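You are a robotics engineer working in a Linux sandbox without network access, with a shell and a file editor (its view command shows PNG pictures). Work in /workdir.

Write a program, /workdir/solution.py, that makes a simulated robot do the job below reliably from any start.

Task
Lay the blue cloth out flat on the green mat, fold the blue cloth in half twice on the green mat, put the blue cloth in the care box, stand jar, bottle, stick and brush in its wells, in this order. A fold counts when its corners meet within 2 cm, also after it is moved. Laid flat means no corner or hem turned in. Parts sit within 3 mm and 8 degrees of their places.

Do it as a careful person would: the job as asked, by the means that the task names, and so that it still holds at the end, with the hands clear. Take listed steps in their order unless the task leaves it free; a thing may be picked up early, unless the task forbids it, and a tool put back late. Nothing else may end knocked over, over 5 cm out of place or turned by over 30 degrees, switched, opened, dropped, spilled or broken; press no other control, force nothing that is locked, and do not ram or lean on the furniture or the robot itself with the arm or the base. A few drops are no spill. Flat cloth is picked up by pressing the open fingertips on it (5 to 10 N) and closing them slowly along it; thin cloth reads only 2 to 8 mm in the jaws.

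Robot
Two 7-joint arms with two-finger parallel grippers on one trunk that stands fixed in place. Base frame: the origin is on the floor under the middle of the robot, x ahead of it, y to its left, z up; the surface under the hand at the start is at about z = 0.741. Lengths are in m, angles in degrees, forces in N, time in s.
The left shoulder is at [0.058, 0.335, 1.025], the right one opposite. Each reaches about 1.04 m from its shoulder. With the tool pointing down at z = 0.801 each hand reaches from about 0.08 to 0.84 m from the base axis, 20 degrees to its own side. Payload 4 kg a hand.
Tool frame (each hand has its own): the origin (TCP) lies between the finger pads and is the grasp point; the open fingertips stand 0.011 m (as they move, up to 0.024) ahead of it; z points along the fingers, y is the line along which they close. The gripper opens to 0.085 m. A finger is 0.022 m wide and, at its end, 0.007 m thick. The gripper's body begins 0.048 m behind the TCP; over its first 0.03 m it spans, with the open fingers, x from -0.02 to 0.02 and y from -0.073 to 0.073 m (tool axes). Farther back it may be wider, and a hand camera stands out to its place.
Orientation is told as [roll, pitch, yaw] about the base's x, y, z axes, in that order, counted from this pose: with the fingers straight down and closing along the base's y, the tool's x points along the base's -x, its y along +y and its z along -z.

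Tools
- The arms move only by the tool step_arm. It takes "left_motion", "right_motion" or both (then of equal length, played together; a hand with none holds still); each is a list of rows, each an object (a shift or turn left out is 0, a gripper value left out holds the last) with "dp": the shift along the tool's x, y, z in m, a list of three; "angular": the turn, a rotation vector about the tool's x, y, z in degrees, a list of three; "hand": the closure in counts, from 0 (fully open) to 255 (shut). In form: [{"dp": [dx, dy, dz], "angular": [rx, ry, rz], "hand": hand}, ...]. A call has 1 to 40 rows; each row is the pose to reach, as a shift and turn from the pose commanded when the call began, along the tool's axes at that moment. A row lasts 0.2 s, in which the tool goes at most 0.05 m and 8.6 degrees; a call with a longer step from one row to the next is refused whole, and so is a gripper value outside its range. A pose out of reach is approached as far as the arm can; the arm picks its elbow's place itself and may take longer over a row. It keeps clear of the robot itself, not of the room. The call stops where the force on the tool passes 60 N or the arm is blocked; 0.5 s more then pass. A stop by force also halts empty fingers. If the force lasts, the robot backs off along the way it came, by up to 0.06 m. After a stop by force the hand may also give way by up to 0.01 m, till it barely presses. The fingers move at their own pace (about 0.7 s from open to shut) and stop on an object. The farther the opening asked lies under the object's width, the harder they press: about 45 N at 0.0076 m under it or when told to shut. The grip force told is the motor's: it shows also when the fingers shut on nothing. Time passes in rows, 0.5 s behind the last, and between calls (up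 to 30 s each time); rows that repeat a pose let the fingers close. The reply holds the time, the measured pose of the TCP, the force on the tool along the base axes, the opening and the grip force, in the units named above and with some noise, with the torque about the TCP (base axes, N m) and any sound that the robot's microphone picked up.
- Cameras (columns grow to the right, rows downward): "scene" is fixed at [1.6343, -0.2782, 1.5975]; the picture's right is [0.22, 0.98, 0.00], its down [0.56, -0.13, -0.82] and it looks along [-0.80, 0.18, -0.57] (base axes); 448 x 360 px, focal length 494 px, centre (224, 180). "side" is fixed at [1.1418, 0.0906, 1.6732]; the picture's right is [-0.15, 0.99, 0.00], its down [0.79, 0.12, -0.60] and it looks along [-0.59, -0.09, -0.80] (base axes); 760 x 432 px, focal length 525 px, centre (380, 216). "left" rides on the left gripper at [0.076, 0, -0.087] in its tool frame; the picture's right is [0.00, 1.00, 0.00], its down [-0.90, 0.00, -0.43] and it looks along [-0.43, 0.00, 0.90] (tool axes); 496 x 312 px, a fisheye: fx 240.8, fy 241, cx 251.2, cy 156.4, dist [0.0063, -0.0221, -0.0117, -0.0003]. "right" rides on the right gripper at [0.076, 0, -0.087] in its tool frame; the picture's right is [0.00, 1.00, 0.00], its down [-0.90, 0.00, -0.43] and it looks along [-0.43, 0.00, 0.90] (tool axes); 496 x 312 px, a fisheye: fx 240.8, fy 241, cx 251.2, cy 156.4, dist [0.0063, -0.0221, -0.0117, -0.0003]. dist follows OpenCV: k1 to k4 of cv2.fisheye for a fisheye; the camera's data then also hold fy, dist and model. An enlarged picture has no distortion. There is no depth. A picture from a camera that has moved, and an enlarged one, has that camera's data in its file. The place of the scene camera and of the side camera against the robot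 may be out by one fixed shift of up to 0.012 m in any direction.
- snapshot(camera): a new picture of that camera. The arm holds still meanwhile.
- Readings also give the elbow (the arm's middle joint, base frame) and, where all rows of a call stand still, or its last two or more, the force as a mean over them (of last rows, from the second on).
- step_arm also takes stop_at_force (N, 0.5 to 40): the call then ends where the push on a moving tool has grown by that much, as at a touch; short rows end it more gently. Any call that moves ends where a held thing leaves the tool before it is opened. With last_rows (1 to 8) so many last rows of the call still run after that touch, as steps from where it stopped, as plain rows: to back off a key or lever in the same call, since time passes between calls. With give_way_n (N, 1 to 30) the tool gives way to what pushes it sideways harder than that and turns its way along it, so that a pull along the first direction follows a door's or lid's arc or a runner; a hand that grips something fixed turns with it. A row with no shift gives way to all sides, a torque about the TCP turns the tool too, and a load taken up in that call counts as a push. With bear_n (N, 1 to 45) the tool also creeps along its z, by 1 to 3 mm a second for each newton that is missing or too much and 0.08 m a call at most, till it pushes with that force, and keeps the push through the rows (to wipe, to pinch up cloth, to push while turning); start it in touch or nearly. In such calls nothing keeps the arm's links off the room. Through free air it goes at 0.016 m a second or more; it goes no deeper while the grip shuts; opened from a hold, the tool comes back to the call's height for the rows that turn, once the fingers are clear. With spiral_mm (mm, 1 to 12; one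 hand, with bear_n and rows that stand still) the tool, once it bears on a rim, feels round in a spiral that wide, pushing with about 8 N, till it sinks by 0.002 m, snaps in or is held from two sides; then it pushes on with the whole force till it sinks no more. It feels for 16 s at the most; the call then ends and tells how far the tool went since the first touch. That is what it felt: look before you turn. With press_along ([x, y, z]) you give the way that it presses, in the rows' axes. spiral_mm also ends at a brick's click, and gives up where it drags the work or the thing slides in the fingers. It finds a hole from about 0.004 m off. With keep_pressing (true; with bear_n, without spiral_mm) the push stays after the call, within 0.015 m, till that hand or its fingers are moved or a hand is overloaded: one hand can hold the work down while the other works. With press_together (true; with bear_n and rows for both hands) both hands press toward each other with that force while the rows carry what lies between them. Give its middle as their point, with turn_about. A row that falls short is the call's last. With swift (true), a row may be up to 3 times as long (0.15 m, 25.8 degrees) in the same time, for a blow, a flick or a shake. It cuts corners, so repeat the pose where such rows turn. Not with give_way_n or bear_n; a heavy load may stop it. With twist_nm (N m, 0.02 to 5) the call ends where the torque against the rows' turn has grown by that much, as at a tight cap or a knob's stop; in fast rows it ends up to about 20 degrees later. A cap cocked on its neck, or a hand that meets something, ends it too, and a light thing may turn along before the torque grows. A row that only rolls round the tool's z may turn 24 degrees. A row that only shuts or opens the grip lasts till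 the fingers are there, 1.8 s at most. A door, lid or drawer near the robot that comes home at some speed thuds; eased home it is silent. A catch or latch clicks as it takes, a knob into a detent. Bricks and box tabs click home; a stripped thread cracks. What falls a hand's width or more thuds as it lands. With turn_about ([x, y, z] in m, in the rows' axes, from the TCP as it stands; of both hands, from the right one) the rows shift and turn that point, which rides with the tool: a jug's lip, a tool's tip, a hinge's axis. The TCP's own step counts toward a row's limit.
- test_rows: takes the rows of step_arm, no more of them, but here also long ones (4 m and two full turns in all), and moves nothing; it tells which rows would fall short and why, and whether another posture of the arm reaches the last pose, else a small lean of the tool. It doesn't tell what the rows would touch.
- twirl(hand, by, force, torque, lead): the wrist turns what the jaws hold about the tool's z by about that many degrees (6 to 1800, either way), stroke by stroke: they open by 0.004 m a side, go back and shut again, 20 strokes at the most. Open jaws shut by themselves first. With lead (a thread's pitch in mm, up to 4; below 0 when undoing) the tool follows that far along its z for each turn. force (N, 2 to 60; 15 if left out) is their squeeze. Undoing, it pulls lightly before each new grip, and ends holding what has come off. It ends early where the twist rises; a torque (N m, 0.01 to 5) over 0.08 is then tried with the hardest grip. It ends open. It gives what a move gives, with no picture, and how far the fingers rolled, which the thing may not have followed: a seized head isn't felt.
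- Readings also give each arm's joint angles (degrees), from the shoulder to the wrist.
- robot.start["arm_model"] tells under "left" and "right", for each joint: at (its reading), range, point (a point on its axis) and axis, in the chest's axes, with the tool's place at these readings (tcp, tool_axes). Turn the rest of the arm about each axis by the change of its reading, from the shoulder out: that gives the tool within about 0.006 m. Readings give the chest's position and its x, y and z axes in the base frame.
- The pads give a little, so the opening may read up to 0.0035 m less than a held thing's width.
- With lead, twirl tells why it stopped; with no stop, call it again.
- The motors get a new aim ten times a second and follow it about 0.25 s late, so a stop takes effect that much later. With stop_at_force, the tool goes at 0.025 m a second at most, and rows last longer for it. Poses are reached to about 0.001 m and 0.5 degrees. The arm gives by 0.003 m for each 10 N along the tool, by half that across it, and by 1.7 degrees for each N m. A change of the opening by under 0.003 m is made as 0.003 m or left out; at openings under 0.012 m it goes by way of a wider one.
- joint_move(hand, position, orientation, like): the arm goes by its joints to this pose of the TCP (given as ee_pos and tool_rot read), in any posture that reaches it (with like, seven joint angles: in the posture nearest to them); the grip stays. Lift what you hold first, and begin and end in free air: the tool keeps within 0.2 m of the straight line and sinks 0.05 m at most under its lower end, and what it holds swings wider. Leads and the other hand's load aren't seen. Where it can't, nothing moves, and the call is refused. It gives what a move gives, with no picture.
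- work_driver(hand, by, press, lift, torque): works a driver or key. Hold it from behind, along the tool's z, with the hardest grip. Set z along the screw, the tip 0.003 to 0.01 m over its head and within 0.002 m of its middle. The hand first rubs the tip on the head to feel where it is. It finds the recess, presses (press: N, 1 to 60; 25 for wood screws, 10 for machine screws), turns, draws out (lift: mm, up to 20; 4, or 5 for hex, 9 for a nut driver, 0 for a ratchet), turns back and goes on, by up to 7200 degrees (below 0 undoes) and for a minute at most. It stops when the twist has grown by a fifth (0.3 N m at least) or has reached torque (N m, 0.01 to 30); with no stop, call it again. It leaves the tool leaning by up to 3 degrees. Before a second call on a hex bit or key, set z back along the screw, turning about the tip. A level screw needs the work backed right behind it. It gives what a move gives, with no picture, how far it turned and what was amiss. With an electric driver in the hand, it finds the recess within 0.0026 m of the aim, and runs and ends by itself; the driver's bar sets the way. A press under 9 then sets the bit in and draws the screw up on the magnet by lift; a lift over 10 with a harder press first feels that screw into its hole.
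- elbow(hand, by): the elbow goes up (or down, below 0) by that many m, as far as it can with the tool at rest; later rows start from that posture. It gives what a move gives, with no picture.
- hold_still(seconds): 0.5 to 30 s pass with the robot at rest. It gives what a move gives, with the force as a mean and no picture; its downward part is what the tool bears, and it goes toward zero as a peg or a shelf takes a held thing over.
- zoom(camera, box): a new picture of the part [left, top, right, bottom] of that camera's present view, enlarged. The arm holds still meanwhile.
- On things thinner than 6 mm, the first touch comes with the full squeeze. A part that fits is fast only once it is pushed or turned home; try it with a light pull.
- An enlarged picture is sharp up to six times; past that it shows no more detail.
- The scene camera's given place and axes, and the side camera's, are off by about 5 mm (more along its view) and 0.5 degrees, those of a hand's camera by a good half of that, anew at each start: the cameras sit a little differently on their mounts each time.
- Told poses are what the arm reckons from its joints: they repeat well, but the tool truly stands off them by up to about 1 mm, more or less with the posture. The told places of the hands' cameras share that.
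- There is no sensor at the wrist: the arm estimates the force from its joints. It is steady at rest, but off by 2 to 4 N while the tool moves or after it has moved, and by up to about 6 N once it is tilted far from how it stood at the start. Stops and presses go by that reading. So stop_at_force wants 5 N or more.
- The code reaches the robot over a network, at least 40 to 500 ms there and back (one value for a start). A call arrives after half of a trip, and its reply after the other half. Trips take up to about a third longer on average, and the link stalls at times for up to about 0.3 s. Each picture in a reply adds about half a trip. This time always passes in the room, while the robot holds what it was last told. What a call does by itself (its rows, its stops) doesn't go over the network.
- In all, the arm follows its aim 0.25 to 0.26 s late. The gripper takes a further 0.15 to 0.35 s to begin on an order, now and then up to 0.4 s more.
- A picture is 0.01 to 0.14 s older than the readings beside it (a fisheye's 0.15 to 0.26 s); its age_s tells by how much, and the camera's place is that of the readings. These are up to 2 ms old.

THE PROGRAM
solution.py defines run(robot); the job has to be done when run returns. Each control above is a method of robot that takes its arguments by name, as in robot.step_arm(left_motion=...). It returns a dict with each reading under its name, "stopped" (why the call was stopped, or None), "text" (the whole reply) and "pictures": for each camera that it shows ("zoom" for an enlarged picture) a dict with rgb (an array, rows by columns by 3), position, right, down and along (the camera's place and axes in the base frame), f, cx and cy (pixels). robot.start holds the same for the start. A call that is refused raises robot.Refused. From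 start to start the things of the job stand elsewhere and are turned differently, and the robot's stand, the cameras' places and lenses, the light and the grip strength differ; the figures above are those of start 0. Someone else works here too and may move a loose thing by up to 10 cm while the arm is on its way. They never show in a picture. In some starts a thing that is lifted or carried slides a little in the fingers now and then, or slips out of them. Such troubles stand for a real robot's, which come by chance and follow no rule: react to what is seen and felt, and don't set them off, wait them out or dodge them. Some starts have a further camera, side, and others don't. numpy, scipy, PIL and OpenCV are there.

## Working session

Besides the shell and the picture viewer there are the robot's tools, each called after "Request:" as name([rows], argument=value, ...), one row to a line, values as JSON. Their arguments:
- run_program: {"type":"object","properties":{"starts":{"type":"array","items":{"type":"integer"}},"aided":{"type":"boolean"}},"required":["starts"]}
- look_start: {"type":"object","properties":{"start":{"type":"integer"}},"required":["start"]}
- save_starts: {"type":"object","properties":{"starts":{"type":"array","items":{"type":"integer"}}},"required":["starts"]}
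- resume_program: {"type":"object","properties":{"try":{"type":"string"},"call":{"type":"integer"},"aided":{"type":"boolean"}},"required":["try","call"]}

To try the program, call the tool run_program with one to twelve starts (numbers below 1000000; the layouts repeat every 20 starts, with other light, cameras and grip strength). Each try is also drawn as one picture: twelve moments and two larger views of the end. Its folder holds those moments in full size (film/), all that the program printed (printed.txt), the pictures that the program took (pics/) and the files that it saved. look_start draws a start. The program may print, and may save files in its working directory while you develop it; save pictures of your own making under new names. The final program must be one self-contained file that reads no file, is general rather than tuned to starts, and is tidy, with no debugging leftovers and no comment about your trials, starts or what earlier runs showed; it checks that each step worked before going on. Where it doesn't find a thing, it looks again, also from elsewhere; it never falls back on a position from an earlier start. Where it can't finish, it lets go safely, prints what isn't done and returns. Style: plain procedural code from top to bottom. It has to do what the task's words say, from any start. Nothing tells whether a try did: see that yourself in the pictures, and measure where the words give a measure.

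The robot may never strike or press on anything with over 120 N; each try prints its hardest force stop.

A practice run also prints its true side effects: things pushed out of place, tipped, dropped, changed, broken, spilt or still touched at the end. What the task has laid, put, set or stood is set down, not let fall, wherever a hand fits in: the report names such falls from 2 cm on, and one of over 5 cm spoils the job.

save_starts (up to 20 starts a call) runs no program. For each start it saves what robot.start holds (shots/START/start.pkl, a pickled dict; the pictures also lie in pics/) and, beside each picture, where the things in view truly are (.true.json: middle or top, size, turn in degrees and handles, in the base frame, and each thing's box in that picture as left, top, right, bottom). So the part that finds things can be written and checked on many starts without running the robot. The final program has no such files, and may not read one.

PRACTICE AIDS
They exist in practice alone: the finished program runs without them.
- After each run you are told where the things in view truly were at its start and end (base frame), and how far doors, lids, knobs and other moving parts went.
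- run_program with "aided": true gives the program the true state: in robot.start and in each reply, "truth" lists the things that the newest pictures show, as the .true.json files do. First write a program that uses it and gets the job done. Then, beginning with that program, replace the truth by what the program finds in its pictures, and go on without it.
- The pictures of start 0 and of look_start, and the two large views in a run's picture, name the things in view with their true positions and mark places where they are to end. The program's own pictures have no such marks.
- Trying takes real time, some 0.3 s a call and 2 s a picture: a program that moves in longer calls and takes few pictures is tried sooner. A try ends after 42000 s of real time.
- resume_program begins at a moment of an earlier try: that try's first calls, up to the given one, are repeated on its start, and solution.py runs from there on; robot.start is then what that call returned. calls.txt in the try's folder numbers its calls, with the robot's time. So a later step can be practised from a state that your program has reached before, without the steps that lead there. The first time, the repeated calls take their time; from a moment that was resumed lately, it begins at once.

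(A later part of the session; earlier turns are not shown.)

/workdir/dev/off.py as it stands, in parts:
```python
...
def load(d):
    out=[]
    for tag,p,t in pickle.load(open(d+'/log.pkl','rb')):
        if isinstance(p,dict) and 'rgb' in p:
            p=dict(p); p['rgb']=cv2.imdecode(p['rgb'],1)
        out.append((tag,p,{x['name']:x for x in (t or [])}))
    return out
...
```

```bash
cd /workdir; cat src/a_base.py
```

```text
"""Spread a cloth on the mat, fold it twice, put it in the care box and stand four things in the box's wells.

A pose is [x, y, z, heading, lean x, lean y]: the place of the shut fingertips, the direction in which the
hand's camera stands out, and the way the fingers point off the vertical, in degrees.
"""
import cv2
import numpy as np
from scipy import ndimage
from scipy.optimize import least_squares
from scipy.spatial.transform import Rotation

LEFT, RIGHT = 'left', 'right'
HANDS = (LEFT, RIGHT)
SIGN = {LEFT: 1, RIGHT: -1}
DOWN = np.diag([-1.0, 1.0, -1.0])
FULL = 0.085                                # widest opening
TIP = 0.024                                 # shut fingertips ahead of the TCP
WRIST = 0.334                               # wrist behind the fingertips
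NEAREST, FARTHEST = 0.31, 0.712             # wrist from the shoulder
CAMERA = np.array([0.076, 0.0, -0.087])     # hand camera in the tool frame
SIGHT = np.array([-0.233, 0.0, 0.972])      # middle of the part of its view that the fingers leave free

state = {}


class Trouble(Exception):
    """The job cannot go on."""


# ---------------------------------------------------------------- geometry

def unit(degrees):
    return np.array([np.cos(np.radians(degrees)), np.sin(np.radians(degrees))])


def angle(v):
    return np.degrees(np.arctan2(v[1], v[0]))


def wrap(degrees):
    return (degrees + 180) % 360 - 180


def norm(v):
    return np.linalg.norm(v, axis=-1)


def along(v):
    return v / max(norm(v), 1e-9)


def square_to(v):
    """The vector turned left by a right angle."""
    return np.array([-v[1], v[0]])


def above(xy, height=0.0):
    return np.array([xy[0], xy[1], state['table'] + height])


def shifted(q, *delta):
    return q + np.r_[delta, np.zeros(6 - len(delta))]


def raised(q, height):
    return shifted(q, 0, 0, height)


def tilt(lean):
    return Rotation.from_rotvec([lean[1], -lean[0], 0], degrees=True).as_matrix()


def frame(q):
    return tilt(q[4:]) @ Rotation.from_euler('z', q[3] + 180, degrees=True).as_matrix() @ DOWN


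def backed(q, distance):
    return shifted(q, *(-distance * frame(q)[:, 2]))


def shoulder(hand):
    return state['chest'] + [0.058, 0.335 * SIGN[hand], 0]


def bearing(hand, p):
    return angle(np.asarray(p)[:2] - shoulder(hand)[:2])


def stretch(hand, q):
    return norm(backed(q, WRIST)[:3] - shoulder(hand))


def make_pose(hand, tip, heading, lean=(0, 0)):
    """The pose, with its heading counted the way the wrist can turn."""
    out = bearing(hand, tip)
    return np.array([*tip, out + wrap(heading - out), *lean], float)


def reaching(hand, tip, heading, lean=(0, 0)):
    """The pose, leaning toward or away from the shoulder as far as the arm's reach asks."""
    q = make_pose(hand, tip, heading, lean)
    out = unit(bearing(hand, tip))
    for _ in range(70):
        if NEAREST < stretch(hand, q) < FARTHEST:
            break
        q[4:] += out if stretch(hand, q) >= FARTHEST else -out
    return q


# ---------------------------------------------------------------- motion

def call(name, **arguments):
    reply = getattr(state['robot'], name)(**arguments)
    if 'left_ee_pos' in reply:
        state['now'] = reply
    return reply


def reading(hand, name):
    return state['now'][f'{hand}_{name}']


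def tool(hand):
    axes = Rotation.from_euler('xyz', reading(hand, 'tool_rot'), degrees=True).as_matrix() @ DOWN
    return np.array(reading(hand, 'ee_pos'), float), axes


def pose(hand):
    tcp, axes = tool(hand)
    z = axes[:, 2]
    lean = along(z[:2]) * np.degrees(np.arctan2(norm(z[:2]), -z[2]))
    rough = bearing(hand, tcp) - SIGN[hand] * (8 + reading(hand, 'joint angles')[6])
    heading = rough + wrap(angle(tilt(lean).T @ axes[:, 0]) - rough)
    return np.array([*(tcp + TIP * z), heading, *lean])


def counts(width):
    return int(np.clip(round(255 * (1 - width / FULL)), 0, 255))


def tips_ahead(width):
    """How far the fingertips stand ahead of the TCP at this opening."""
    return np.interp(width, [0, 0.03, 0.05, 0.07, FULL], [TIP, 0.0232, 0.0208, 0.0163, 0.011])


def step(paths, widths=None, **options):
    """One call of step_arm; paths and widths give each hand's poses and openings row by row."""
    for hand, path in paths.items():
        tcp, axes = tool(hand)
        rows = []
        for i, q in enumerate(path):
            turn = Rotation.from_matrix(axes.T @ frame(q)).as_rotvec(degrees=True)
            rows.append({'dp': (axes.T @ (backed(q, TIP)[:3] - tcp)).tolist(), 'angular': turn.tolist()})
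            if widths and hand in widths:
                rows[-1]['hand'] = counts(widths[hand][i])
        options[hand + '_motion'] = rows
    return call('step_arm', **options)


def move(ways, speed=0.22, spin=40, grip=None, settle=0, **options):
    """Take the hands through their lists of poses together; tells whether they got to the end."""
    ways = {hand: np.vstack([pose(hand), *way]) for hand, way in ways.items()}
    legs = [np.diff(way, axis=0) for way in ways.values()]
    times = np.max([np.maximum(norm(leg[:, :3]) / speed, norm(leg[:, 3:]) / spin) for leg in legs], axis=0)
    marks = np.r_[0, np.cumsum(np.maximum(times, 1e-3))]
    count = int(np.ceil(marks[-1] / 0.2)) + 1
    pace = np.ones(count)
    pace[[0, -1]] = 0.5
    clock = np.r_[np.cumsum(pace) / pace.sum(), np.ones(settle)] * marks[-1]
    paths = {hand: np.array([np.interp(clock, marks, column) for column in way.T]).T for hand, way in ways.items()}
    if speed > 0.22 or spin > 40:
        options['swift'] = True
    done = 0
    while done < len(clock):
        part = {hand: path[done:done + 40] for hand, path in paths.items()}
        reply = step(part, {hand: [width] * 40 for hand, width in (grip or {}).items()}, **options)
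        peek(reply)
        if reply['stopped'] and 'left the tool' in reply['stopped']:
            gaps = sum(norm((path - pose(hand)) * [1, 1, 1, 0.004, 0.004, 0.004]) for hand, path in part.items())
            done += int(np.argmin(gaps)) + 1
            done = min(done, len(clock) - 1) if gaps[-1] > 0.004 else done
        elif reply['stopped'] or any('out of reach' in key for key in reply):
            return False
        else:
            done += 40
    return True


def go(hand, *way, grip=None, **options):
    return move({hand: way}, grip=None if grip is None else {hand: grip}, **options)


def travel(goals, grip=None, settle=0, height=0.16):
    """Brisk move through free air, at least so high above the table on the way."""
    ways = {}
    for hand, goal in goals.items():
        start = pose(hand)
        far = norm(goal[:2] - start[:2]) > 0.03 or abs(goal[3] - start[3]) > 15
        lifts = [max(0, state['table'] + height - q[2]) if far else 0 for q in (start, goal)]
        ways[hand] = [raised(start, lifts[0]), raised(goal, lifts[1]), goal]
    return move(ways, speed=0.33, spin=80, grip=grip, settle=settle)


def rest_pose(hand):
    """Beside the work and above everything on the table."""
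    return reaching(hand, [0.44, 0.42 if hand == LEFT else -0.40, state['table'] + 0.3], 0, (10, 0))


def holding(hand):
    return reading(hand, 'grip_width') > 0.0008


# ---------------------------------------------------------------- cameras

def project(pic, points):
    d = np.asarray(points, float) - pic['position']
    x, y, z = d @ pic['right'], d @ pic['down'], d @ pic['along']
    if pic.get('model') == 'fisheye':
        r = np.hypot(x, y) + 1e-12
        theta = np.arctan2(r, z)
        scale = np.where(theta < 1.2, theta * np.polyval([*pic['dist'][::-1], 1], theta ** 2), 1e3) / r
    else:
        scale = 1 / np.maximum(z, 1e-4)
    return np.stack([pic['cx'] + pic['f'] * x * scale, pic['cy'] + pic.get('fy', pic['f']) * y * scale], -1)


def colours(pic, points):
    """The colours in which a two-dimensional array of points shows; black outside the picture."""
    uv = project(pic, points).astype(np.float32)
    return cv2.remap(pic['rgb'], uv[..., 0], uv[..., 1], cv2.INTER_LINEAR).astype(np.float32)


def grid(centre, half, pitch):
    """Square array of places round a centre; rows run along x and columns along y."""
    ticks = np.arange(-round(half / pitch), round(half / pitch) + 1) * pitch
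    return np.stack(np.meshgrid(centre[0] + ticks, centre[1] + ticks, indexing='ij'), -1)


def plan(pic, places, height=0.0):
    """The picture as it falls on the level plane so high above the table."""
    return colours(pic, np.dstack([places, np.full(places.shape[:2], state['table'] + height)]))


def corrected(pic, error):
    """A hand camera's picture with the error of its mount (shift and turn, in tool axes) taken out."""
    axes = pic['axes']
    turn = Rotation.from_rotvec(axes @ error[3:]).as_matrix()
    return {**pic, 'position': pic['position'] + axes @ error[:3],
            **{name: turn @ pic[name] for name in ('right', 'down', 'along')}}


def hand_picture(hand, pic):
    return corrected({**pic, 'axes': tool(hand)[1]}, state['mount'][hand])


def snapshot(camera):
    pic = call('snapshot', camera=camera)['pictures'][camera]
    return hand_picture(camera, pic) if camera in HANDS else pic


def close_up(hand, target, radius):
    """Enlarged picture from a hand's camera of the ball round the target."""
    tcp, axes = tool(hand)
    lens = {**state['lens'][hand], 'position': tcp + axes @ CAMERA, 'right': axes @ [0, 1, 0],
            'down': axes @ [-0.902, 0, -0.431], 'along': axes @ [-0.431, 0, 0.902]}
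    rows, columns = lens['rgb'].shape[:2]
    half = min(lens['f'] * np.arctan(radius / norm(target - lens['position'])), rows / 2)
    u, v = np.clip(project(lens, target), half, [columns - half, rows - half])
    box = [int(u - half), int(v - half), int(u + half), int(v + half)]
    return hand_picture(hand, call('zoom', camera=hand, box=box)['pictures']['zoom'])


def look_pose(hand, target, distance, heading=None, slant=(0, 0)):
    """Pose from which the hand's camera looks down on the target, at no more slant than asked or needed."""
    out = bearing(hand, target)
    heading = out if heading is None else heading
    q = make_pose(hand, target, heading, 13.5 * unit(heading) + slant)
    for _ in range(50):
        q[:3] = target - frame(q) @ (CAMERA + SIGHT * distance - [0, 0, TIP])
        if NEAREST < stretch(hand, q) < FARTHEST:
            break
        q[4:] += unit(out) if stretch(hand, q) >= FARTHEST else -unit(out)
    return q


def green(rgb):
    r, g, b = np.moveaxis(rgb + 1, -1, 0)
    return (g > 1.15 * r) & (g > 1.06 * b) & (g > 25)


def blue(rgb):
    r, g, b = np.moveaxis(cv2.GaussianBlur(rgb, (0, 0), 0.8) + 1, -1, 0)
    return (b > 1.25 * r) & (b > 1.03 * g) & (b > 45)


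def largest(mask):
    labels, count = ndimage.label(ndimage.binary_opening(mask, iterations=2))
    if count == 0:
        return labels > 0
    return ndimage.binary_fill_holes(labels == 1 + np.argmax(np.bincount(labels.ravel())[1:]))
```

```bash
cd /workdir; cat src/b_survey.py; cat dev/wrap.py dev/s1.py dev/mk.sh dev/off.py dev/show.py
```

```text
# ---------------------------------------------------------------- the mat and the cameras' mounts

def begin(robot):
    state.update(robot=robot, now=robot.start, table=0.741, chest=np.array(robot.start['chest position']),
                 lens={hand: robot.start['pictures'][hand] for hand in HANDS},
                 mount={hand: np.zeros(6) for hand in HANDS}, things={}, done=[])


def find_mat(pics):
    """Middle, turn and half sides of the mat, from whatever the pictures show of it."""
    places = grid([0.6, 0], 0.7, 0.004)
    mask = largest(np.any([green(plan(pic, places)) for pic in pics], axis=0))
    if mask.sum() * 0.004 ** 2 < 0.08:
        return None
    middle, sides, turn = cv2.minAreaRect(places[mask].astype(np.float32))
    return np.array([*middle, (turn + 45) % 90 - 45, *[np.mean(sides) / 2] * 2])


def mat_edges(pic, mat, margin):
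    """Rays to the points where the picture shows the mat's green next to bare wood, and the side of each."""
    rays, sides = [], []
    offsets = np.linspace(-margin, margin, 49)
    for side in range(4):
        out = unit(mat[2] + 90 * side)
        line = mat[:2] + out * mat[3 + side % 2] + np.outer(np.linspace(-0.93, 0.93, 60) * mat[3], square_to(out))
        strips = plan(pic, line[:, None] + offsets[:, None] * out)
        inner, outer = strips[:, :8].mean(1), strips[:, -8:].mean(1)
        step_colour = inner - outer
        share = np.einsum('ijk,ik->ij', strips - outer[:, None], step_colour) / (norm(step_colour) ** 2 + 1)[:, None]
        good = green(inner) & (outer[:, 0] > 1.1 * outer[:, 1]) & (outer[:, 1] > outer[:, 2]) & (outer[:, 0] > 50)
        good &= np.abs(np.diff(ndimage.uniform_filter1d(share, 5, axis=1), axis=1)).sum(1) < 1.6
        edge = line + np.outer((np.clip(share, 0, 1).mean(1) * 2 - 1) * margin, out)
        rays += [above(p) - pic['position'] for p in edge[good]]
        sides += [side] * int(good.sum())
    return np.reshape(rays, (-1, 3)), np.array(sides, int)


def fit_mounts(views, mat):
    """Find the mat and the errors of the hand cameras' mounts that make all views of its edges agree."""
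    spread = np.r_[[0.003] * 3, [0.006] * 3]
    x = np.r_[mat, state['table'], np.zeros(12)]
    for margin in (0.02, 0.01):
        seen = []
        for hand, pic in views:
            error = x[6:12] if hand == LEFT else x[12:]
            rays, sides = mat_edges(corrected(pic, error), x[:5], margin)
            seen.append((hand, pic, Rotation.from_rotvec(-pic['axes'] @ error[3:]).apply(rays), sides))

        def misfit(x):
            parts = [(x[6:] / np.tile(spread, 2)), [(x[5] - state['table']) / 0.002]]
            for hand, pic, rays, sides in seen:
                error = x[6:12] if hand == LEFT else x[12:]
                eye = pic['position'] + pic['axes'] @ error[:3]
                rays = Rotation.from_rotvec(pic['axes'] @ error[3:]).apply(rays)
                points = eye[:2] + rays[:, :2] * ((x[5] - eye[2]) / rays[:, 2:])
                off = np.sum((points - x[:2]) * unit(x[2] + 90 * sides).T, 1) - x[3 + sides % 2]
                parts.append(0.6 * np.arcsinh(off / (0.0004 + 0.002 * norm(rays))))
            return np.concatenate(parts)

        if sum(len(sides) for *_, sides in seen) < 150:
            return None
        x = least_squares(misfit, x, x_scale=np.r_[0.003, 0.003, 0.3, [0.003] * 3, spread, spread]).x
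    return x


def survey_mat():
    """Find the mat, then look at it from three sides with each hand to learn how their cameras sit."""
    pics = list(state['now']['pictures'].values())
    mat = find_mat([state['now']['pictures']['scene']])
    if mat is None:
        travel({hand: rest_pose(hand) for hand in HANDS}, settle=1)
        mat = find_mat(pics + [snapshot(camera) for camera in ('scene', *HANDS)])
    if mat is None:
        raise Trouble('the mat was not found')
    views = []
    for heading, ahead, aside, height in ((-90, -0.06, 0.17, 0.28), (0, -0.17, 0.2, 0.13), (90, -0.04, 0.17, 0.3)):
        travel({hand: reaching(hand, above(mat[:2] + [ahead, aside * SIGN[hand]], height), heading * SIGN[hand])
                for hand in HANDS}, settle=2, height=0.13)
        views += [(hand, snapshot(hand)) for hand in HANDS]
    fit = fit_mounts(views, mat)
    if fit is None:
        raise Trouble("the mat's edges were not seen")
    state.update(mat=fit[:2], table=fit[5], mount={LEFT: fit[6:12], RIGHT: fit[12:]})


# ---- practice only
import pickle, sys
LOG=[]; DEV={}
def peek(what,*a):
    if isinstance(what,dict):
        extra={k:v for k,v in what.items() if 'reach' in k or 'sound' in k}
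        if what['stopped'] or extra: print('  !',what['time'],DEV['who'],what['stopped'],str(extra)[:230])
    elif what=='say': print(state['now']['time'],*[np.round(x,4).tolist() if isinstance(x,(np.ndarray,float)) else x for x in a])
    elif what=='data': LOG.append((a[0],a[1],DEV.get('truth'))); pickle.dump(LOG,open('log.pkl','wb'))
    else:
        P=np.array(a[0],float); rad=a[1] if len(a)>1 else 0.2; cam=a[2] if len(a)>2 else 'scene'
        pic=DEV['pics'].get(cam)
        if pic is None: return
        DEV['tag']=what
        if cam in HANDS: call('zoom',camera=cam,box=[170,120,330,280]); return
        uv=project(pic,P); r=pic['f']*rad/np.linalg.norm(P-pic['position']); H,Wd=pic['rgb'].shape[:2]
        try: call('zoom',camera=cam,box=[int(max(0,uv[0]-r)),int(max(0,uv[1]-r)),int(min(Wd,uv[0]+r)),int(min(H,uv[1]+r))])
        except Exception as e: print('peek',e)
def truth(name): return next((t for t in DEV.get('truth') or [] if t['name']==name),None)
def cloth_truth():
    c=truth('blue cloth')
    if c is None: return None
    C=np.array(c['own_corners']); return (c['lies_open'],np.round(np.linalg.norm(C[:,None]-C[None],axis=2)[np.triu_indices(4,1)]*1000).astype(int).tolist())
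class Logged:
    def __init__(s,r):
        s.r=r; s.start=r.start; s.Refused=r.Refused; DEV['truth']=r.start.get('truth'); DEV['pics']=dict(r.start.get('pictures',{})); DEV['n']=0
    def __getattr__(s,name):
        def f(**kw):
            fr=sys._getframe(1); names=[]
            while fr and len(names)<8: names.append(fr.f_code.co_name); fr=fr.f_back
            names=[n for n in names if not n.startswith('<') and n not in('call','step','move','go','travel','snapshot','close_up','peek')]
            DEV['who']='/'.join(names[:2][::-1]); r=getattr(s.r,name)(**kw); DEV['n']+=1
            if 'truth' in r: DEV['truth']=r['truth']
            if name in('zoom','snapshot'):
                cam=kw['camera']; p=dict(r['pictures']['zoom' if name=='zoom' else cam]); p['rgb']=cv2.imencode('.png',p['rgb'])[1]; p['cam']=cam; p['n']=DEV['n']; p['time']=state['now']['time']
                if cam in HANDS: p['tcp'],p['axes']=tool(cam); p['mount']=state['mount'][cam]; p['width']=reading(cam,'grip_width')
                p['state']={k:v for k,v in state.items() if k not in('robot','now','lens')}
                LOG.append((DEV.pop('tag',DEV['who']),p,DEV['truth'])); pickle.dump(LOG,open('log.pkl','wb'))
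            return r
        return f
KEYS=[[0.467, 0.278, 1.041], [0.477, 0.406, 1.067], [0.489, 0.237, 0.984], [0.462, 0.286, 1.09], [0.493, 0.228, 1.039], [0.547, 0.306, 0.994], [0.501, 0.209, 1.016], [0.52, 0.35, 1.004], [0.512, 0.181, 1.014], [0.507, 0.195, 1.042], [0.529, 0.225, 0.989], [0.485, 0.245, 1.075], [0.51, 0.323, 1.014], [0.515, 0.334, 1.037], [0.503, 0.205, 1.018], [0.516, 0.357, 1.005], [0.508, 0.367, 1.079], [0.535, 0.528, 0.997], [0.49, 0.235, 1.067], [0.436, 0.324, 1.084]]
def which(): return int(np.argmin(np.linalg.norm(np.array(KEYS)-state['robot'].start['left_ee_pos'],axis=1)))
def run(robot):
    begin(Logged(robot)); survey_mat(); m=state['mat']
    peek('say',m-np.array(truth('green mat')['top'][:2]),state['table'],state['mount'][LEFT],state['mount'][RIGHT])
    A=above(m+[-0.04,0.34]); B=above(m+[-0.03,-0.345]); Wl=above(m+[-0.135,-0.345],0.027)
    travel({LEFT:look_pose(LEFT,A,0.42,60),RIGHT:look_pose(RIGHT,B,0.38,0)},settle=1)
    close_up(LEFT,A,0.2); close_up(RIGHT,B,0.17)
    travel({LEFT:look_pose(LEFT,A,0.42,60,unit(90)*22),RIGHT:look_pose(RIGHT,Wl,0.24,0)},settle=1,height=0.1)
    close_up(LEFT,A,0.2); close_up(RIGHT,Wl,0.11)
    travel({LEFT:look_pose(LEFT,A,0.42,0,unit(0)*22),RIGHT:look_pose(RIGHT,Wl,0.24,-90)},settle=1,height=0.1)
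    close_up(LEFT,A,0.2); close_up(RIGHT,Wl,0.11)
#!/bin/bash
# dev/mk.sh devfile : practice build
cd /workdir; cat src/*.py dev/wrap.py $1 > solution.py; python3 -m py_compile solution.py && wc -l solution.py; date
import sys,glob,pickle,re
sys.path.insert(0,'/workdir/dev')
import numpy as np, cv2
def load(d):
    out=[]
    for tag,p,t in pickle.load(open(d+'/log.pkl','rb')):
        if isinstance(p,dict) and 'rgb' in p:
            p=dict(p); p['rgb']=cv2.imdecode(p['rgb'],1)
        out.append((tag,p,{x['name']:x for x in (t or [])}))
    return out
def runs(n): return sorted(glob.glob(f'/workdir/runs/{n:03d}_start*'),key=lambda s:int(re.findall(r'start(\d+)',s)[0]))
def grid(ims,cols,out='/workdir/tmp/t.png',labels=None):
    h=max(i.shape[0] for i in ims); w=max(i.shape[1] for i in ims); o=[]
    for k,i in enumerate(ims):
        if i.ndim==2: i=np.dstack([i]*3)
        i=cv2.copyMakeBorder(np.ascontiguousarray(i[:,:,::-1]),0,h-i.shape[0],0,w-i.shape[1],cv2.BORDER_CONSTANT)
        if labels: cv2.putText(i,str(labels[k]),(3,14),0,0.5,(0,255,255),1)
        o.append(i)
    while len(o)%cols: o.append(np.zeros_like(o[0]))
    cv2.imwrite(out,np.vstack([np.hstack(o[r:r+cols]) for r in range(0,len(o),cols)]))
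import sys; sys.path.insert(0,'/workdir/dev')
from off import *
n=int(sys.argv[1]); w=int(sys.argv[2]); cols=int(sys.argv[3]); pat=sys.argv[4] if len(sys.argv)>4 else '.'; st=sys.argv[5].split(',') if len(sys.argv)>5 else None
ims=[];lab=[]
for d in runs(n):
    s=d.split('start')[-1]
    if st and s not in st: continue
    for i,(tag,p,t) in enumerate(load(d)):
        if re.search(pat,tag) and isinstance(p,dict) and 'rgb' in p:
            k=w/max(p['rgb'].shape[:2]); ims.append(cv2.resize(p['rgb'],None,fx=k,fy=k,interpolation=cv2.INTER_AREA)); lab.append(f'{s} {i} {tag}')
grid(ims,cols,labels=lab)
```

```bash
cd /workdir; cat tmp/t1.py; cat dev/lib.py
```

```text
import sys,pickle,json; sys.path.insert(0,'/workdir/dev'); sys.path.insert(0,'/workdir/src')
import off
from a_base import *
state['table']=0.741
ims=[]
for k in range(20):
    s=pickle.load(open(f'shots/{k}/start.pkl','rb')); p=s['pictures']['scene']
    G=grid([0.65,0],0.7,0.005); im=plan(p,G); o=im.astype(np.uint8).copy()
    m=largest(green(im)); b=largest(blue(im)); o[m^ndimage.binary_erosion(m)]=(255,255,0); o[b^ndimage.binary_erosion(b)]=(255,0,0)
    ims.append(o[40:240])
    if k==0: print({a:type(v) for a,v in p.items()}, s['chest position'])
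off.grid(ims,5,labels=list(range(20)))
import numpy as np, cv2, time
from scipy.spatial.transform import Rotation as Rot
R0=np.diag([-1.,1,-1])
TABLE=0.741
W={}
def axes(q):
    return Rot.from_rotvec([q[5],-q[4],0],degrees=True).as_matrix()@Rot.from_euler('z',q[3],degrees=True).as_matrix()@R0
def begin(robot):
    W['robot']=robot; W['now']=dict(robot.start); W['yaw']={}; W['cam']={}
    if 'left_ee_pos' not in robot.start: call('hold_still',seconds=0.5)
    for c in ('left','right','scene'): W['cam'][c]=robot.start['pictures'].get(c) or snap(c)
    if 'truth' in robot.start: W['truth']=robot.start['truth']
    for h,s in (('left',1),('right',-1)):
        W['yaw'][h]=s*(172-W['now'][h+'_joint angles'][6])+angle(tool(h)[0][:2]-SH[h][:2])
def call(name,**kw):
    r=getattr(W['robot'],name)(**kw)
    if 'left_ee_pos' in r: W['now']=r
    if 'truth' in r: W['truth']=r['truth']
    return r
def tool(h):
    return np.array(W['now'][h+'_ee_pos'],float),Rot.from_euler('xyz',W['now'][h+'_tool_rot'],degrees=True).as_matrix()@R0
def pose(h):
    p,R=tool(h); z=R[:,2]
    a=np.degrees(np.arctan2(np.hypot(z[0],z[1]),-z[2])); l=z[:2]/max(np.hypot(z[0],z[1]),1e-9)*a
    M=Rot.from_rotvec([l[1],-l[0],0],degrees=True).as_matrix().T@R@R0
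    yaw=np.degrees(np.arctan2(M[1,0],M[0,0])); yaw+=360*np.round((W['yaw'][h]-yaw)/360)
    return np.array([*p,yaw,*l])
def counts(w): return int(np.clip(round(255*(1-w/0.085)),0,255))
def rows_of(h,path,grips=None):
    p,R=tool(h); out=[]
    for i,q in enumerate(path):
        row={'dp':[float(v) for v in R.T@(q[:3]-p)],'angular':[float(v) for v in Rot.from_matrix(R.T@axes(q)).as_rotvec(degrees=True)]}
        if grips is not None: row['hand']=int(grips[i])
        out.append(row)
    return out
def move(ways,speed=0.2,grip={},settle=0,**kw):
    """ways: hand -> list of poses (equal counts)"""
    ways={h:np.vstack([pose(h),np.atleast_2d(np.array(w,float))]) for h,w in ways.items()}
    cost=np.max([np.maximum(np.linalg.norm(np.diff(w[:,:3],axis=0),axis=1)/(speed*0.2),np.linalg.norm(np.diff(w[:,3:],axis=0),axis=1)/8.0) for w in ways.values()],axis=0)
    s=np.r_[0,np.cumsum(np.maximum(cost,1e-3))]
    n=int(np.ceil(s[-1]))+2
    v=np.minimum(1,np.minimum(np.arange(1,n+1),np.arange(n,0,-1))*0.5); t=np.cumsum(v)/v.sum()*s[-1]
    t=np.r_[t,[t[-1]]*settle]
    paths={h:np.array([np.interp(t,s,w[:,k]) for k in range(6)]).T for h,w in ways.items()}
    for i in range(0,len(t),40):
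        args={h+'_motion':rows_of(h,p[i:i+40],None if h not in grip else [counts(grip[h])]*40) for h,p in paths.items()}
        r=call('step_arm',**args,**kw)
        for h,p in paths.items(): W['yaw'][h]=p[i:i+40][-1][3]
        extra={k:v for k,v in r.items() if 'reach' in k or 'sound' in k}
        if r['stopped'] or extra:
            print('  move:',r['stopped'],extra); return r
    return r
def go(h,*qs,**kw):
    if 'grip' in kw: kw['grip']={h:kw['grip']}
    return move({h:list(qs)},**kw)
def still(hs,grips,**kw):
    return call('step_arm',**{h+'_motion':[{'hand':int(g)} for g in grips] for h in hs},**kw)
def info(h):
    n=W['now']; print('   t',n['time'],h[0],np.round(pose(h)[:3],4).tolist(),'F',n[h+'_contact_force'],'w',n[h+'_grip_width'],'gf',n[h+'_grip_force'])
def thing(name):
    return next((t for t in W['truth'] if t['name']==name),None)
def project(pic,P):
    d=np.asarray(P,float)-pic['position']; x,y,z=d@pic['right'],d@pic['down'],d@pic['along']
    if pic.get('model')=='fisheye':
        r=np.hypot(x,y)+1e-12; th=np.arctan2(r,z); k=pic['dist']; t2=th*th
        s=th*(1+t2*(k[0]+t2*(k[1]+t2*(k[2]+t2*k[3]))))/r
        s=np.where(th<1.2,s,1e3)
    else: s=1/np.maximum(z,1e-4)
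    return np.stack([pic['cx']+pic['f']*x*s,pic['cy']+pic.get('fy',pic['f'])*y*s],-1)
def rays(pic,uv):
    uv=np.asarray(uv,float); x=(uv[...,0]-pic['cx'])/pic['f']; y=(uv[...,1]-pic['cy'])/pic.get('fy',pic['f'])
    if pic.get('model')=='fisheye':
        r=np.hypot(x,y)+1e-12; th=r.copy(); k=pic['dist']
        for _ in range(8):
            t2=th*th; th=r/(1+t2*(k[0]+t2*(k[1]+t2*(k[2]+t2*k[3]))))
        x,y,z=x/r*np.sin(th),y/r*np.sin(th),np.cos(th)
    else: z=np.ones_like(x)
    d=x[...,None]*pic['right']+y[...,None]*pic['down']+z[...,None]*pic['along']
    return d/np.linalg.norm(d,axis=-1,keepdims=True)
def on_plane(pic,uv,z):
    d=rays(pic,uv); return pic['position']+d*((z-pic['position'][2])/d[...,2])[...,None]
def plan(pic,c,half,z=TABLE,res=0.001):
    g=np.arange(-half,half,res); X,Y=np.meshgrid(c[0]+g,c[1]+g,indexing='ij')
    uv=project(pic,np.stack([X,Y,np.full_like(X,z)],-1)).astype(np.float32)
    return cv2.remap(pic['rgb'],uv[...,0],uv[...,1],cv2.INTER_LINEAR)
def snap(cam): return call('snapshot',camera=cam)['pictures'][cam]
def zoom(cam,box): return call('zoom',camera=cam,box=[int(v) for v in box])['pictures']['zoom']
def zoom_at(cam,P,rad):
    pic=W['robot'].start['pictures'].get(cam) or W.setdefault('pic_'+cam,None) or snap(cam)
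    W['pic_'+cam]=pic
    uv=project(pic,P); r=pic['f']*rad/np.linalg.norm(np.array(P)-pic['position']); H,Wd=pic['rgb'].shape[:2]
    return zoom(cam,[max(0,uv[0]-r),max(0,uv[1]-r),min(Wd,uv[0]+r),min(H,uv[1]+r)])
def save(name,rgb): cv2.imwrite(name,rgb[:,:,::-1])
def cloth():
    c=thing('blue cloth'); print('   cloth',c and (c['own_corners'],c['lies_open'],c['top_z'])); return c
def press(hs,n=7):
    r=call('step_arm',**{h+'_motion':[{}]*4 for h in hs},bear_n=n)
    return r

KEYS=[[0.467, 0.278, 1.041], [0.477, 0.406, 1.067], [0.489, 0.237, 0.984], [0.462, 0.286, 1.09], [0.493, 0.228, 1.039], [0.547, 0.306, 0.994], [0.501, 0.209, 1.016], [0.52, 0.35, 1.004], [0.512, 0.181, 1.014], [0.507, 0.195, 1.042], [0.529, 0.225, 0.989], [0.485, 0.245, 1.075], [0.51, 0.323, 1.014], [0.515, 0.334, 1.037], [0.503, 0.205, 1.018], [0.516, 0.357, 1.005], [0.508, 0.367, 1.079], [0.535, 0.528, 0.997], [0.49, 0.235, 1.067], [0.436, 0.324, 1.084]]
def which():
    return int(np.argmin(np.linalg.norm(np.array(KEYS)-W['robot'].start['left_ee_pos'],axis=1)))
SH={'left':np.array([0.058,0.335,1.025]),'right':np.array([0.058,-0.335,1.025])}
def reach(h,p,yaw,least=0,far=0.70):
    u=np.array(p[:2])-SH[h][:2]; u/=np.linalg.norm(u)
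    for a in np.arange(least,80,2.0):
        q=np.array([*p,yaw,*(u*a)]); wr=q[:3]-0.3095*axes(q)[:,2]
        if np.linalg.norm(wr-SH[h])<far: break
    return q
def shut(hs,w0,n=6,**kw):
    g=np.linspace(counts(w0),255,n+1)[1:].tolist()+[255]*3
    return call('step_arm',**{h+'_motion':[{'hand':int(v),'dp':[0.0003*(i%2==0),0,0]} for i,v in enumerate(g)] for h in hs},**kw)
import pickle
CAM=np.array([0.076,0,-0.087]); SIGHT=np.array([-0.233,0,0.972])
def look_pose(target,dist,yaw,lean=(0,0)):
    q=np.array([0,0,0,yaw,*lean],float); R=axes(q)
    q[:3]=np.array(target)-R@(CAM+SIGHT*dist); return q
def view(h,P,rad):
    """zoom of a hand camera on the ball round P"""
    pic=dict(W['cam'][h]); p,R=tool(h)
    pic.update(position=p+R@CAM,right=R@[0,1,0],down=R@[-0.902,0,-0.431],along=R@[-0.431,0,0.902])
    uv=project(pic,P); r=pic['f']*np.arctan(rad/np.linalg.norm(np.array(P)-pic['position'])); H,Wd=pic['rgb'].shape[:2]
    r=min(r,H/2); u=np.clip(uv[0],r,Wd-r); v=np.clip(uv[1],r,H-r)
    z=zoom(h,[u-r,v-r,u+r,v+r]); z['tool']=(p,R); z['hand']=h; z['width']=W['now'][h+'_grip_width']
    return z
LOG=[]
def keep(tag,pic):
    d=dict(pic); d['rgb']=cv2.imencode('.png',pic['rgb'])[1]; LOG.append((tag,d,W.get('truth')))
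    pickle.dump(LOG,open('log.pkl','wb')); return pic
def unit(a): return np.array([np.cos(np.radians(a)),np.sin(np.radians(a))])
def angle(v): return np.degrees(np.arctan2(v[1],v[0]))
def wrap(a): return (a+180)%360-180
def blue(rgb):
    f=cv2.GaussianBlur(rgb.astype(np.float32),(0,0),0.8)+1
    return (f[...,2]>1.25*f[...,0])&(f[...,2]>1.03*f[...,1])&(f[...,2]>50)
def reaches(h,q,far=0.715):
    wr=q[:3]-0.3095*axes(q)[:,2]; return np.linalg.norm(wr-SH[h])<far
def yaw_for(h,p,cam_dir):
    az=angle(np.array(p[:2])-SH[h][:2])
    return (180 if h=='left' else -180)+az+wrap(cam_dir-az)
def touch_pose(h,p,line,w=0.035,z=TABLE):
    """pose whose fingertips touch at p, tool x along the line; least lean"""
    az=angle(np.array(p[:2])-SH[h][:2]); line=line if abs(wrap(line-az))<=90 else line+180
    for a in np.arange(0,50,1.0):
        q=np.array([0,0,0,yaw_for(h,p,line),*(unit(line)*a)]); R=axes(q)
        q[:3]=np.array([p[0],p[1],z])-R@[-0.011*min(a/15,1),0,0.022]
        if reaches(h,q): return q
def site(mask,c,half,res,corner,w,margin=0.003):
    I,J=np.nonzero(mask); P=np.stack([I,J],1)*res+np.array(c[:2])-half
    d=np.linalg.norm(P-corner,axis=1); near=P[d<0.04]; u=near.mean(0)-corner; u/=np.linalg.norm(u); v=np.array([-u[1],u[0]])
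    dist=cv2.distanceTransform(mask.astype(np.uint8),cv2.DIST_L2,5)*res
    for s in np.arange(0.02,0.08,0.002):
        pts=np.array([corner+u*s+v*k*(w/2+0.004) for k in (-1,1)]); ij=np.round((pts-np.array(c[:2])+half)/res).astype(int)
        if dist[ij[:,0],ij[:,1]].min()>margin: break
    return corner+u*s,angle(u),s
def look_cloth(h,c,tag,dist=0.45):
    c=np.array([c[0],c[1],TABLE]); az=angle(c[:2]-SH[h][:2])
    for a in range(13,60,2):
        q=look_pose(c,dist,yaw_for(h,c,az),unit(az)*a)
        if reaches(h,q,0.70): break
    return q
def park(h): return np.array([0.42,0.38 if h=='left' else -0.38,1.08,180 if h=='left' else -180,15,0])
def lean_to(h,p,yaw,least=0):
    q=reach(h,p,yaw,least,0.71); return q
def tip_pose(h,p,cam_dir,lean=(0,0)):
    """pose with the shut fingertips at p; leans outward as far as the reach needs"""
    u=np.array(p[:2])-SH[h][:2]; u/=np.linalg.norm(u)
    for a in np.arange(0,70,1.0):
        q=np.array([0,0,0,yaw_for(h,p,cam_dir),*(np.array(lean)+u*a)]); q[:3]=np.array(p)-0.024*axes(q)[:,2]
        if reaches(h,q): break
    return q
def up(q,d): return q+[0,0,d,0,0,0]
def holding(h): return W['now'][h+'_grip_width']>0.0008
def pinch(Q,w0,F=8,clear=0.06):
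    move({h:[up(Q[h],clear),up(Q[h],0.008)] for h in Q},speed=0.2,grip={h:w0 for h in Q}); ta=W['now']['time']
    call('step_arm',**{h+'_motion':[{}]*3 for h in Q},bear_n=F); z=[pose(h)[2] for h in Q]
    g=np.linspace(counts(w0),counts(0.013),int(w0/0.008))[1:].tolist()+[255]*3
    call('step_arm',**{h+'_motion':[{'hand':int(v),'dp':[0.001*(i%2==0),0,0.003*max(0,0.5-i/len(g))]} for i,v in enumerate(g)] for h in Q},bear_n=F)
    a=[(W['now'][h+'_grip_width'],W['now'][h+'_grip_force']) for h in Q]
    move({h:[up(pose(h),0.03)] for h in Q},speed=0.1)
    print('  pinch',round(W['now']['time']-ta,1),np.round(z,4),a,[(W['now'][h+'_grip_width'],W['now'][h+'_grip_force']) for h in Q])
    return all(holding(h) for h in Q)
def unpinch(hs,w0,shift):
    call('step_arm',**{h+'_motion':[{}]*3 for h in hs},bear_n=6)
    n=int(w0/0.008); f=np.r_[np.linspace(0.013/w0,1,n),1,1]; rows={}
    for h in hs:
        q=pose(h); rows[h+'_motion']=rows_of(h,[q+[shift[0]*k,shift[1]*k,-0.003*k*k,0,0,0] for k in np.r_[0,f[:-1]]],[counts(w0*k) for k in f])
    call('step_arm',**rows)
    print('  unpinch',[W['now'][h+'_contact_force'] for h in hs])
def lay(hs,cam,foot,d,length,lean=0,end=0.004,drag=0.008,floor=TABLE,speed=0.12):
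    """foot: hand -> where the cloth's lower hem is to lie below that hand; d: the way it is laid"""
    d=np.array(d,float)
    def at(h,s,z,k): return tip_pose(h,[*(foot[h]+d*s),floor+z],cam[h],-d*lean*k)
    move({h:[at(h,-0.03,length+0.03,0)] for h in hs},speed=0.15,settle=2)
    keep('hang',zoom_at('side',[*foot[hs[0]],floor+length/2],0.22)); print('  F',[W['now'][h+'_contact_force'] for h in hs])
    move({h:[at(h,0.02,length-0.012,0),at(h,length*0.6,length*0.55,0.5),at(h,length-0.02,0.035,1),at(h,length+drag,end,1)] for h in hs},speed=speed)
def overview(c,tag):
    c=[c[0],c[1],TABLE]; h='right'
    move({'left':[park('left')],h:[look_pose([c[0]-0.03,c[1],TABLE],0.45,-180,(20,12))]},speed=0.24,settle=2)
    keep(tag,view(h,c,0.23)); return cloth()
def edge_pose(h,p,cam_dir,a,z=TABLE,ahead=0.021):
    """fingers point along cam_dir by a; the lowest edge of the fingertips is at p"""
    q=np.array([0,0,0,yaw_for(h,p,cam_dir),*(unit(cam_dir)*a)]); R=axes(q)
    q[:3]=np.array([p[0],p[1],z])-R@[-0.011*np.clip(a/10,-1,1),0,ahead]; return q
def shift(q,d): return q+np.r_[d,np.zeros(6-len(d))]
def spread():
    C=np.array(thing('blue cloth')['own_corners']); return np.round(np.linalg.norm(C[:,None]-C[None],axis=2)[np.triu_indices(4,1)]*1000).astype(int).tolist()
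def side(tag,P,rad=0.2): return keep(tag,zoom_at('side',P,rad))
def scene(tag,P,rad=0.2): return keep(tag,zoom_at('scene',P,rad))
def land(Q,w0,F=8,clear=0.06):
    move({h:[up(Q[h],clear),up(Q[h],0.006)] for h in Q},speed=0.2,grip={h:w0 for h in Q})
    call('step_arm',**{h+'_motion':[{}]*3 for h in Q},bear_n=F)
def gather(hs,w0,F=8):
    g=np.linspace(counts(w0),counts(0.013),int(w0/0.008))[1:].tolist()+[255]*4
    call('step_arm',**{h+'_motion':[{'hand':int(v),'dp':[0.0005*(i%2==0),0,0]} for i,v in enumerate(g)] for h in hs},bear_n=F)
    print('  gather',[(W['now'][h+'_grip_width'],W['now'][h+'_grip_force']) for h in hs])
def tip(h): p,R=tool(h); return p+R[:,2]*0.024
def reaches(h,q,far=0.715):
    wr=q[:3]-0.3095*axes(q)[:,2]; return np.linalg.norm(wr-SH[h])<far
def sweep(hs,w0,sh,F=8):
    ws=np.r_[np.linspace(w0,0.013,int(w0/0.007))[1:],0,0,0,0]; rows={}
    for h in hs:
        q=pose(h)
        rows[h+'_motion']=rows_of(h,[q+[*(np.array(sh[h])*(1-w/w0)),0.0004*(i%2),0,0,0] for i,w in enumerate(np.r_[w0,ws[:-1]])],[counts(w) for w in ws])
    call('step_arm',**rows,bear_n=F)
    print('  sweep',[(W['now'][h+'_grip_width'],W['now'][h+'_grip_force']) for h in hs])
```

```bash
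cd /workdir; cat dev/e6.py dev/e12.py dev/e14.py; python3 -c "
import json
d=json.load(open('shots/2/pics/000_scene.true.json')) if __import__('os').path.exists('shots/2/pics/000_scene.true.json') else None
print(d)
"; ls shots/2 shots/2/pics
```

```text
def run(robot):
    begin(robot); L='left'; R='right'; H=[L,R]; snap('scene'); mat=np.array(thing('green mat')['top'])
    W['pic_side']=snap('side')
    C=np.array(cloth()['own_corners'])[:,:2]; w0=0.04; S=0.305
    e=C[1]-C[0]; e/=np.linalg.norm(e); n=np.array([e[1],-e[0]]); dep=0.011+w0/2
    Q={L:touch_pose(L,C[1]-e*0.014+n*dep,angle(e)),R:touch_pose(R,C[0]+e*0.014+n*dep,angle(e))}
    Q[L][3]=yaw_for(L,Q[L],angle(e)); Q[R][3]=yaw_for(R,Q[R],angle(-e))
    if not pinch(Q,w0,clear=0.1): return
    half=np.linalg.norm(Q[L][:2]-Q[R][:2])/2-0.001; cam={L:90,R:-90}; sg={L:1,R:-1}
    length=S-dep-w0/2
    move({h:[tip_pose(h,[mat[0]+0.05,mat[1]+sg[h]*half,TABLE+0.22],cam[h])] for h in H},speed=0.15)
    lay(H,cam,{h:np.array([mat[0]+S/2,mat[1]+sg[h]*half]) for h in H},[-1,0],length)
    for h in H: keep('down',zoom(h,[170,120,330,280]))
    unpinch(H,w0,[-w0/2,0]); move({h:[up(pose(h),0.08)] for h in H})
    C=np.array(overview(mat,'flat')['own_corners'])[:,:2]
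    # fold 1
    a=(C[1]+C[2])/2; b=(C[0]+C[3])/2; e=a-b; e/=np.linalg.norm(e)
    Q={L:touch_pose(L,a-e*0.014,angle(e)),R:touch_pose(R,b+e*0.014,angle(e))}
    Q[L][3]=yaw_for(L,Q[L],angle(e)); Q[R][3]=yaw_for(R,Q[R],angle(-e))
    if not pinch(Q,w0,clear=0.1): return
    half=np.linalg.norm(Q[L][:2]-Q[R][:2])/2-0.001; length=S/2-w0/2
    move({h:[tip_pose(h,[*Q[h][:2],TABLE+length+0.03],cam[h])] for h in H},speed=0.12)
    lay(H,cam,{h:np.array([mat[0]+S/4,mat[1]+sg[h]*half]) for h in H},[-1,0],length,lean=35,end=0.015)
    for h in H: keep('down',zoom(h,[170,120,330,280]))
    move({h:[pose(h)] for h in H},grip={h:0.022 for h in H},settle=2)
    move({h:[pose(h)+[-0.04,0,0.02,0,0,0],pose(h)+[-0.05,0,0.08,0,-35,0]] for h in H},speed=0.1)
    C=np.array(overview(mat,'fold1')['own_corners'])[:,:2]
    # fold 2
    m=C.mean(0)+[-0.07,0]
    Q={R:touch_pose(R,m,0)}
    if not pinch(Q,0.05,clear=0.1): return
    length=S/2-0.025
    move({R:[tip_pose(R,[*m,TABLE+length+0.03],0)]},speed=0.12); cloth()
    lay([R],{R:0},{R:np.array([m[0],mat[1]+0.05])},[0,-1],length,lean=35,end=0.015)
    keep('down',zoom(R,[170,120,330,280]))
    move({R:[pose(R)]},grip={R:0.03},settle=2)
    move({R:[pose(R)+[0,-0.04,0.02,0,0,0],pose(R)+[0,-0.05,0.08,0,0,-35]]},speed=0.1)
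    overview(mat,'fold2')
def run(robot):
    begin(robot); L='left'; R='right'; H=[L,R]; W['pic_side']=snap('side'); C=np.array(cloth()['own_corners'])[:,:2]
    y0=C[:,1].mean(); xc=0.43; xh=0.584
    qs=edge_pose(R,[xc+0.04,y0],0,22); qh=edge_pose(L,[xh-0.003,y0],0,-12); w0=0.05
    move({R:[up(qs,0.10)],L:[up(qh,0.12)]},grip={R:w0,L:w0})
    land({R:qs},w0,F=5,clear=0.02)
    call('step_arm',right_motion=rows_of(R,[shift(pose(R),[-0.004*k,0]) for k in (1,2,3,3)]),bear_n=5); info(R); cloth()
    go(L,up(qh,0.03)); keep('ledge',zoom(L,[170,120,330,280]))
    land({L:qh},w0,clear=0.02); keep('ledge',zoom(L,[170,120,330,280]))
    qo=edge_pose(R,[xc-0.003,y0],0,22)
    go(R,up(pose(R),0.015),speed=0.1); land({R:qo},w0,clear=0.02); cloth(); keep('ledge',zoom(L,[170,120,330,280])); keep('crease',zoom(R,[170,120,330,280]))
    gather(H,w0)
    a=tip(R); b=tip(L); half=np.linalg.norm((a-b)[:2])/2-0.001; print('half',half)
    def at(c,z,th,k=0):
        e=unit(th); d=unit(th+90)
        return {R:tip_pose(R,[*(c-e*half),TABLE+z],th,e*(22-12*k)-d*30*k),L:tip_pose(L,[*(c+e*half),TABLE+z],th,-e*12-d*30*k)}
    def way(*pts): return {h:[at(*p)[h] for p in pts] for h in H}
    c=(a+b)[:2]/2
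    move(way((c,0.05,0)),speed=0.1,settle=1); side('lift',[0.5,0,0.78],0.17); keep('lift',zoom(L,[170,120,330,280])); C=cloth()['own_corners']; info(L); info(R)
    if C[1][1]>0.145: return
    move(way((c,0.17,0)),speed=0.1,settle=1); side('hang',[0.5,0,0.85],0.13)
    f=np.array([0.66,-0.06]); d=unit(180); n=0.13
    move(way((f-d*0.03,0.17,90)),speed=0.1,settle=2); scene('hang',[*f,0.85],0.13); cloth()
    move(way((f+d*0.01,n-0.012,90,0),(f+d*n*0.6,n*0.55,90,0.5),(f+d*(n-0.02),0.035,90,1),(f+d*(n+0.008),0.015,90,1)),speed=0.1,settle=1); scene('down',[0.59,-0.06,0.78],0.15)
    move({h:[pose(h)] for h in H},grip={h:0.022 for h in H},settle=2)
    move({h:[shift(pose(h),[-0.04,0,0.02]),shift(pose(h),[-0.04,0,0.08])] for h in H},speed=0.1)
    overview([0.58,-0.05],'fold2'); print(spread()); scene('fold2',[0.58,-0.05,0.75],0.13)
def run(robot):
    begin(robot); L='left'; R='right'; W['pic_side']=snap('side'); cloth(); print(spread())
    c=[0.585,-0.06]; pic=view(R,[*c,TABLE],0.15); m=blue(plan(pic,c,0.15)); I,J=np.nonzero(m); P=np.stack([I,J],1)*0.001+np.array(c)-0.15
    y=(np.percentile(P[:,1],2)+np.percentile(P[:,1],98))/2; x=P[abs(P[:,1]-y)<0.01,0].min(); print(x,y)
    w0=0.05; q=edge_pose(R,[x+0.04-w0/2,y],-90,0)
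    land({R:q},w0,clear=0.1); keep('open',zoom(R,[170,120,330,280])); sweep([R],w0,{R:[0.022,0]}); keep('shut',zoom(R,[170,120,330,280])); q=pose(R)
    go(R,shift(q,[0.015,0,0.06]),speed=0.1,settle=1); side('lift',[0.56,-0.06,0.78],0.15); info(R)
    go(R,shift(q,[0.06,0,0.12]),shift(q,[0.09,0,0.18]),speed=0.1,settle=2); scene('hang',[0.62,-0.06,0.86],0.13); side('hang',[0.62,-0.06,0.86],0.13); cloth(); print(spread())
    box=np.array([0.515,-0.345]); d=unit(180); end=box+d*(0.078-0.035); n=0.115
    def at(s,z): return edge_pose(R,end+d*s,-90,0,z=0.746+z)
    go(R,at(-n,0.18),speed=0.12,settle=2); scene('hang',[*box,0.85],0.17)
    go(R,at(-n+0.005,n+0.02),at(-n+0.025,n-0.012),at(-n*0.4,n*0.55),speed=0.08,settle=1); side('half',[*box,0.78],0.15)
    go(R,at(-0.015,0.03),at(0,0.004),speed=0.08,settle=1); side('in',[*box,0.75],0.15); q=pose(R)
    ws=np.r_[np.linspace(0.013,0.05,6),0.05,0.05]
    call('step_arm',right_motion=rows_of(R,[shift(q,[-0.45*w,0,-0.001]) for w in np.r_[0,ws[:-1]]],[counts(w) for w in ws]))
    go(R,up(pose(R),0.08),speed=0.1)
    go(R,look_pose([*box,TABLE],0.4,-180,(13,0)),settle=2); keep('box',view(R,[*box,TABLE],0.15)); scene('box',[*box,TABLE],0.15); cloth(); print(spread())
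{'time_s': 0.0, 'things': [{'name': 'blue cloth', 'centre': [0.689, 0.198, 0.759], 'corners': [[0.843, 0.229, 0.741], [0.568, 0.253, 0.759], [0.575, 0.231, 0.741], [0.788, 0.108, 0.769]], 'top_z': 0.802, 'own_corners': [[0.575, 0.231, 0.741], [0.663, 0.201, 0.74], [0.843, 0.229, 0.741], [0.653, 0.122, 0.741]], 'lies_open': 0.28, 'box': [337, 172, 407, 256]}, {'name': 'green mat', 'top': [0.56, -0.1, 0.741], 'size': [0.42, 0.42], 'yaw': -90.0}, {'name': 'care box', 'top': [0.565, -0.445, 0.746], 'size': [0.2, 0.201], 'yaw': -90.0}, {'name': 'polish jar', 'centre': [0.515, 0.188, 0.763], 'size': [0.044, 0.044, 0.046], 'yaw': 91.0, 'tilt': 0, 'foot_top_z': [0.74, 0.785], 'box': [322, 160, 338, 178]}, {'name': 'dip bottle', 'centre': [0.401, 0.339, 0.777], 'size': [0.03, 0.03, 0.074], 'yaw': 24.0, 'tilt': 0, 'foot_top_z': [0.74, 0.814], 'box': [339, 115, 351, 135]}, {'name': 'rouge stick', 'centre': [0.5, 0.245, 0.769], 'size': [0.025, 0.025, 0.058], 'yaw': 130.0, 'tilt': 0, 'foot_top_z': [0.74, 0.798], 'box': [336, 149, 347, 165]}, {'name': 'dusting brush', 'centre': [0.446, 0.227, 0.777], 'size': [0.02, 0.02, 0.074], 'yaw': -143.0, 'tilt': 0, 'foot_top_z': [0.74, 0.814], 'box': [322, 138, 332, 156]}]}
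shots/2:
pics
start.pkl

shots/2/pics:
000_left.json
000_left.png
000_left.true.json
000_right.json
000_right.png
000_right.true.json
000_scene.json
000_scene.png
000_scene.true.json
000_side.json
000_side.png
000_side.true.json
```

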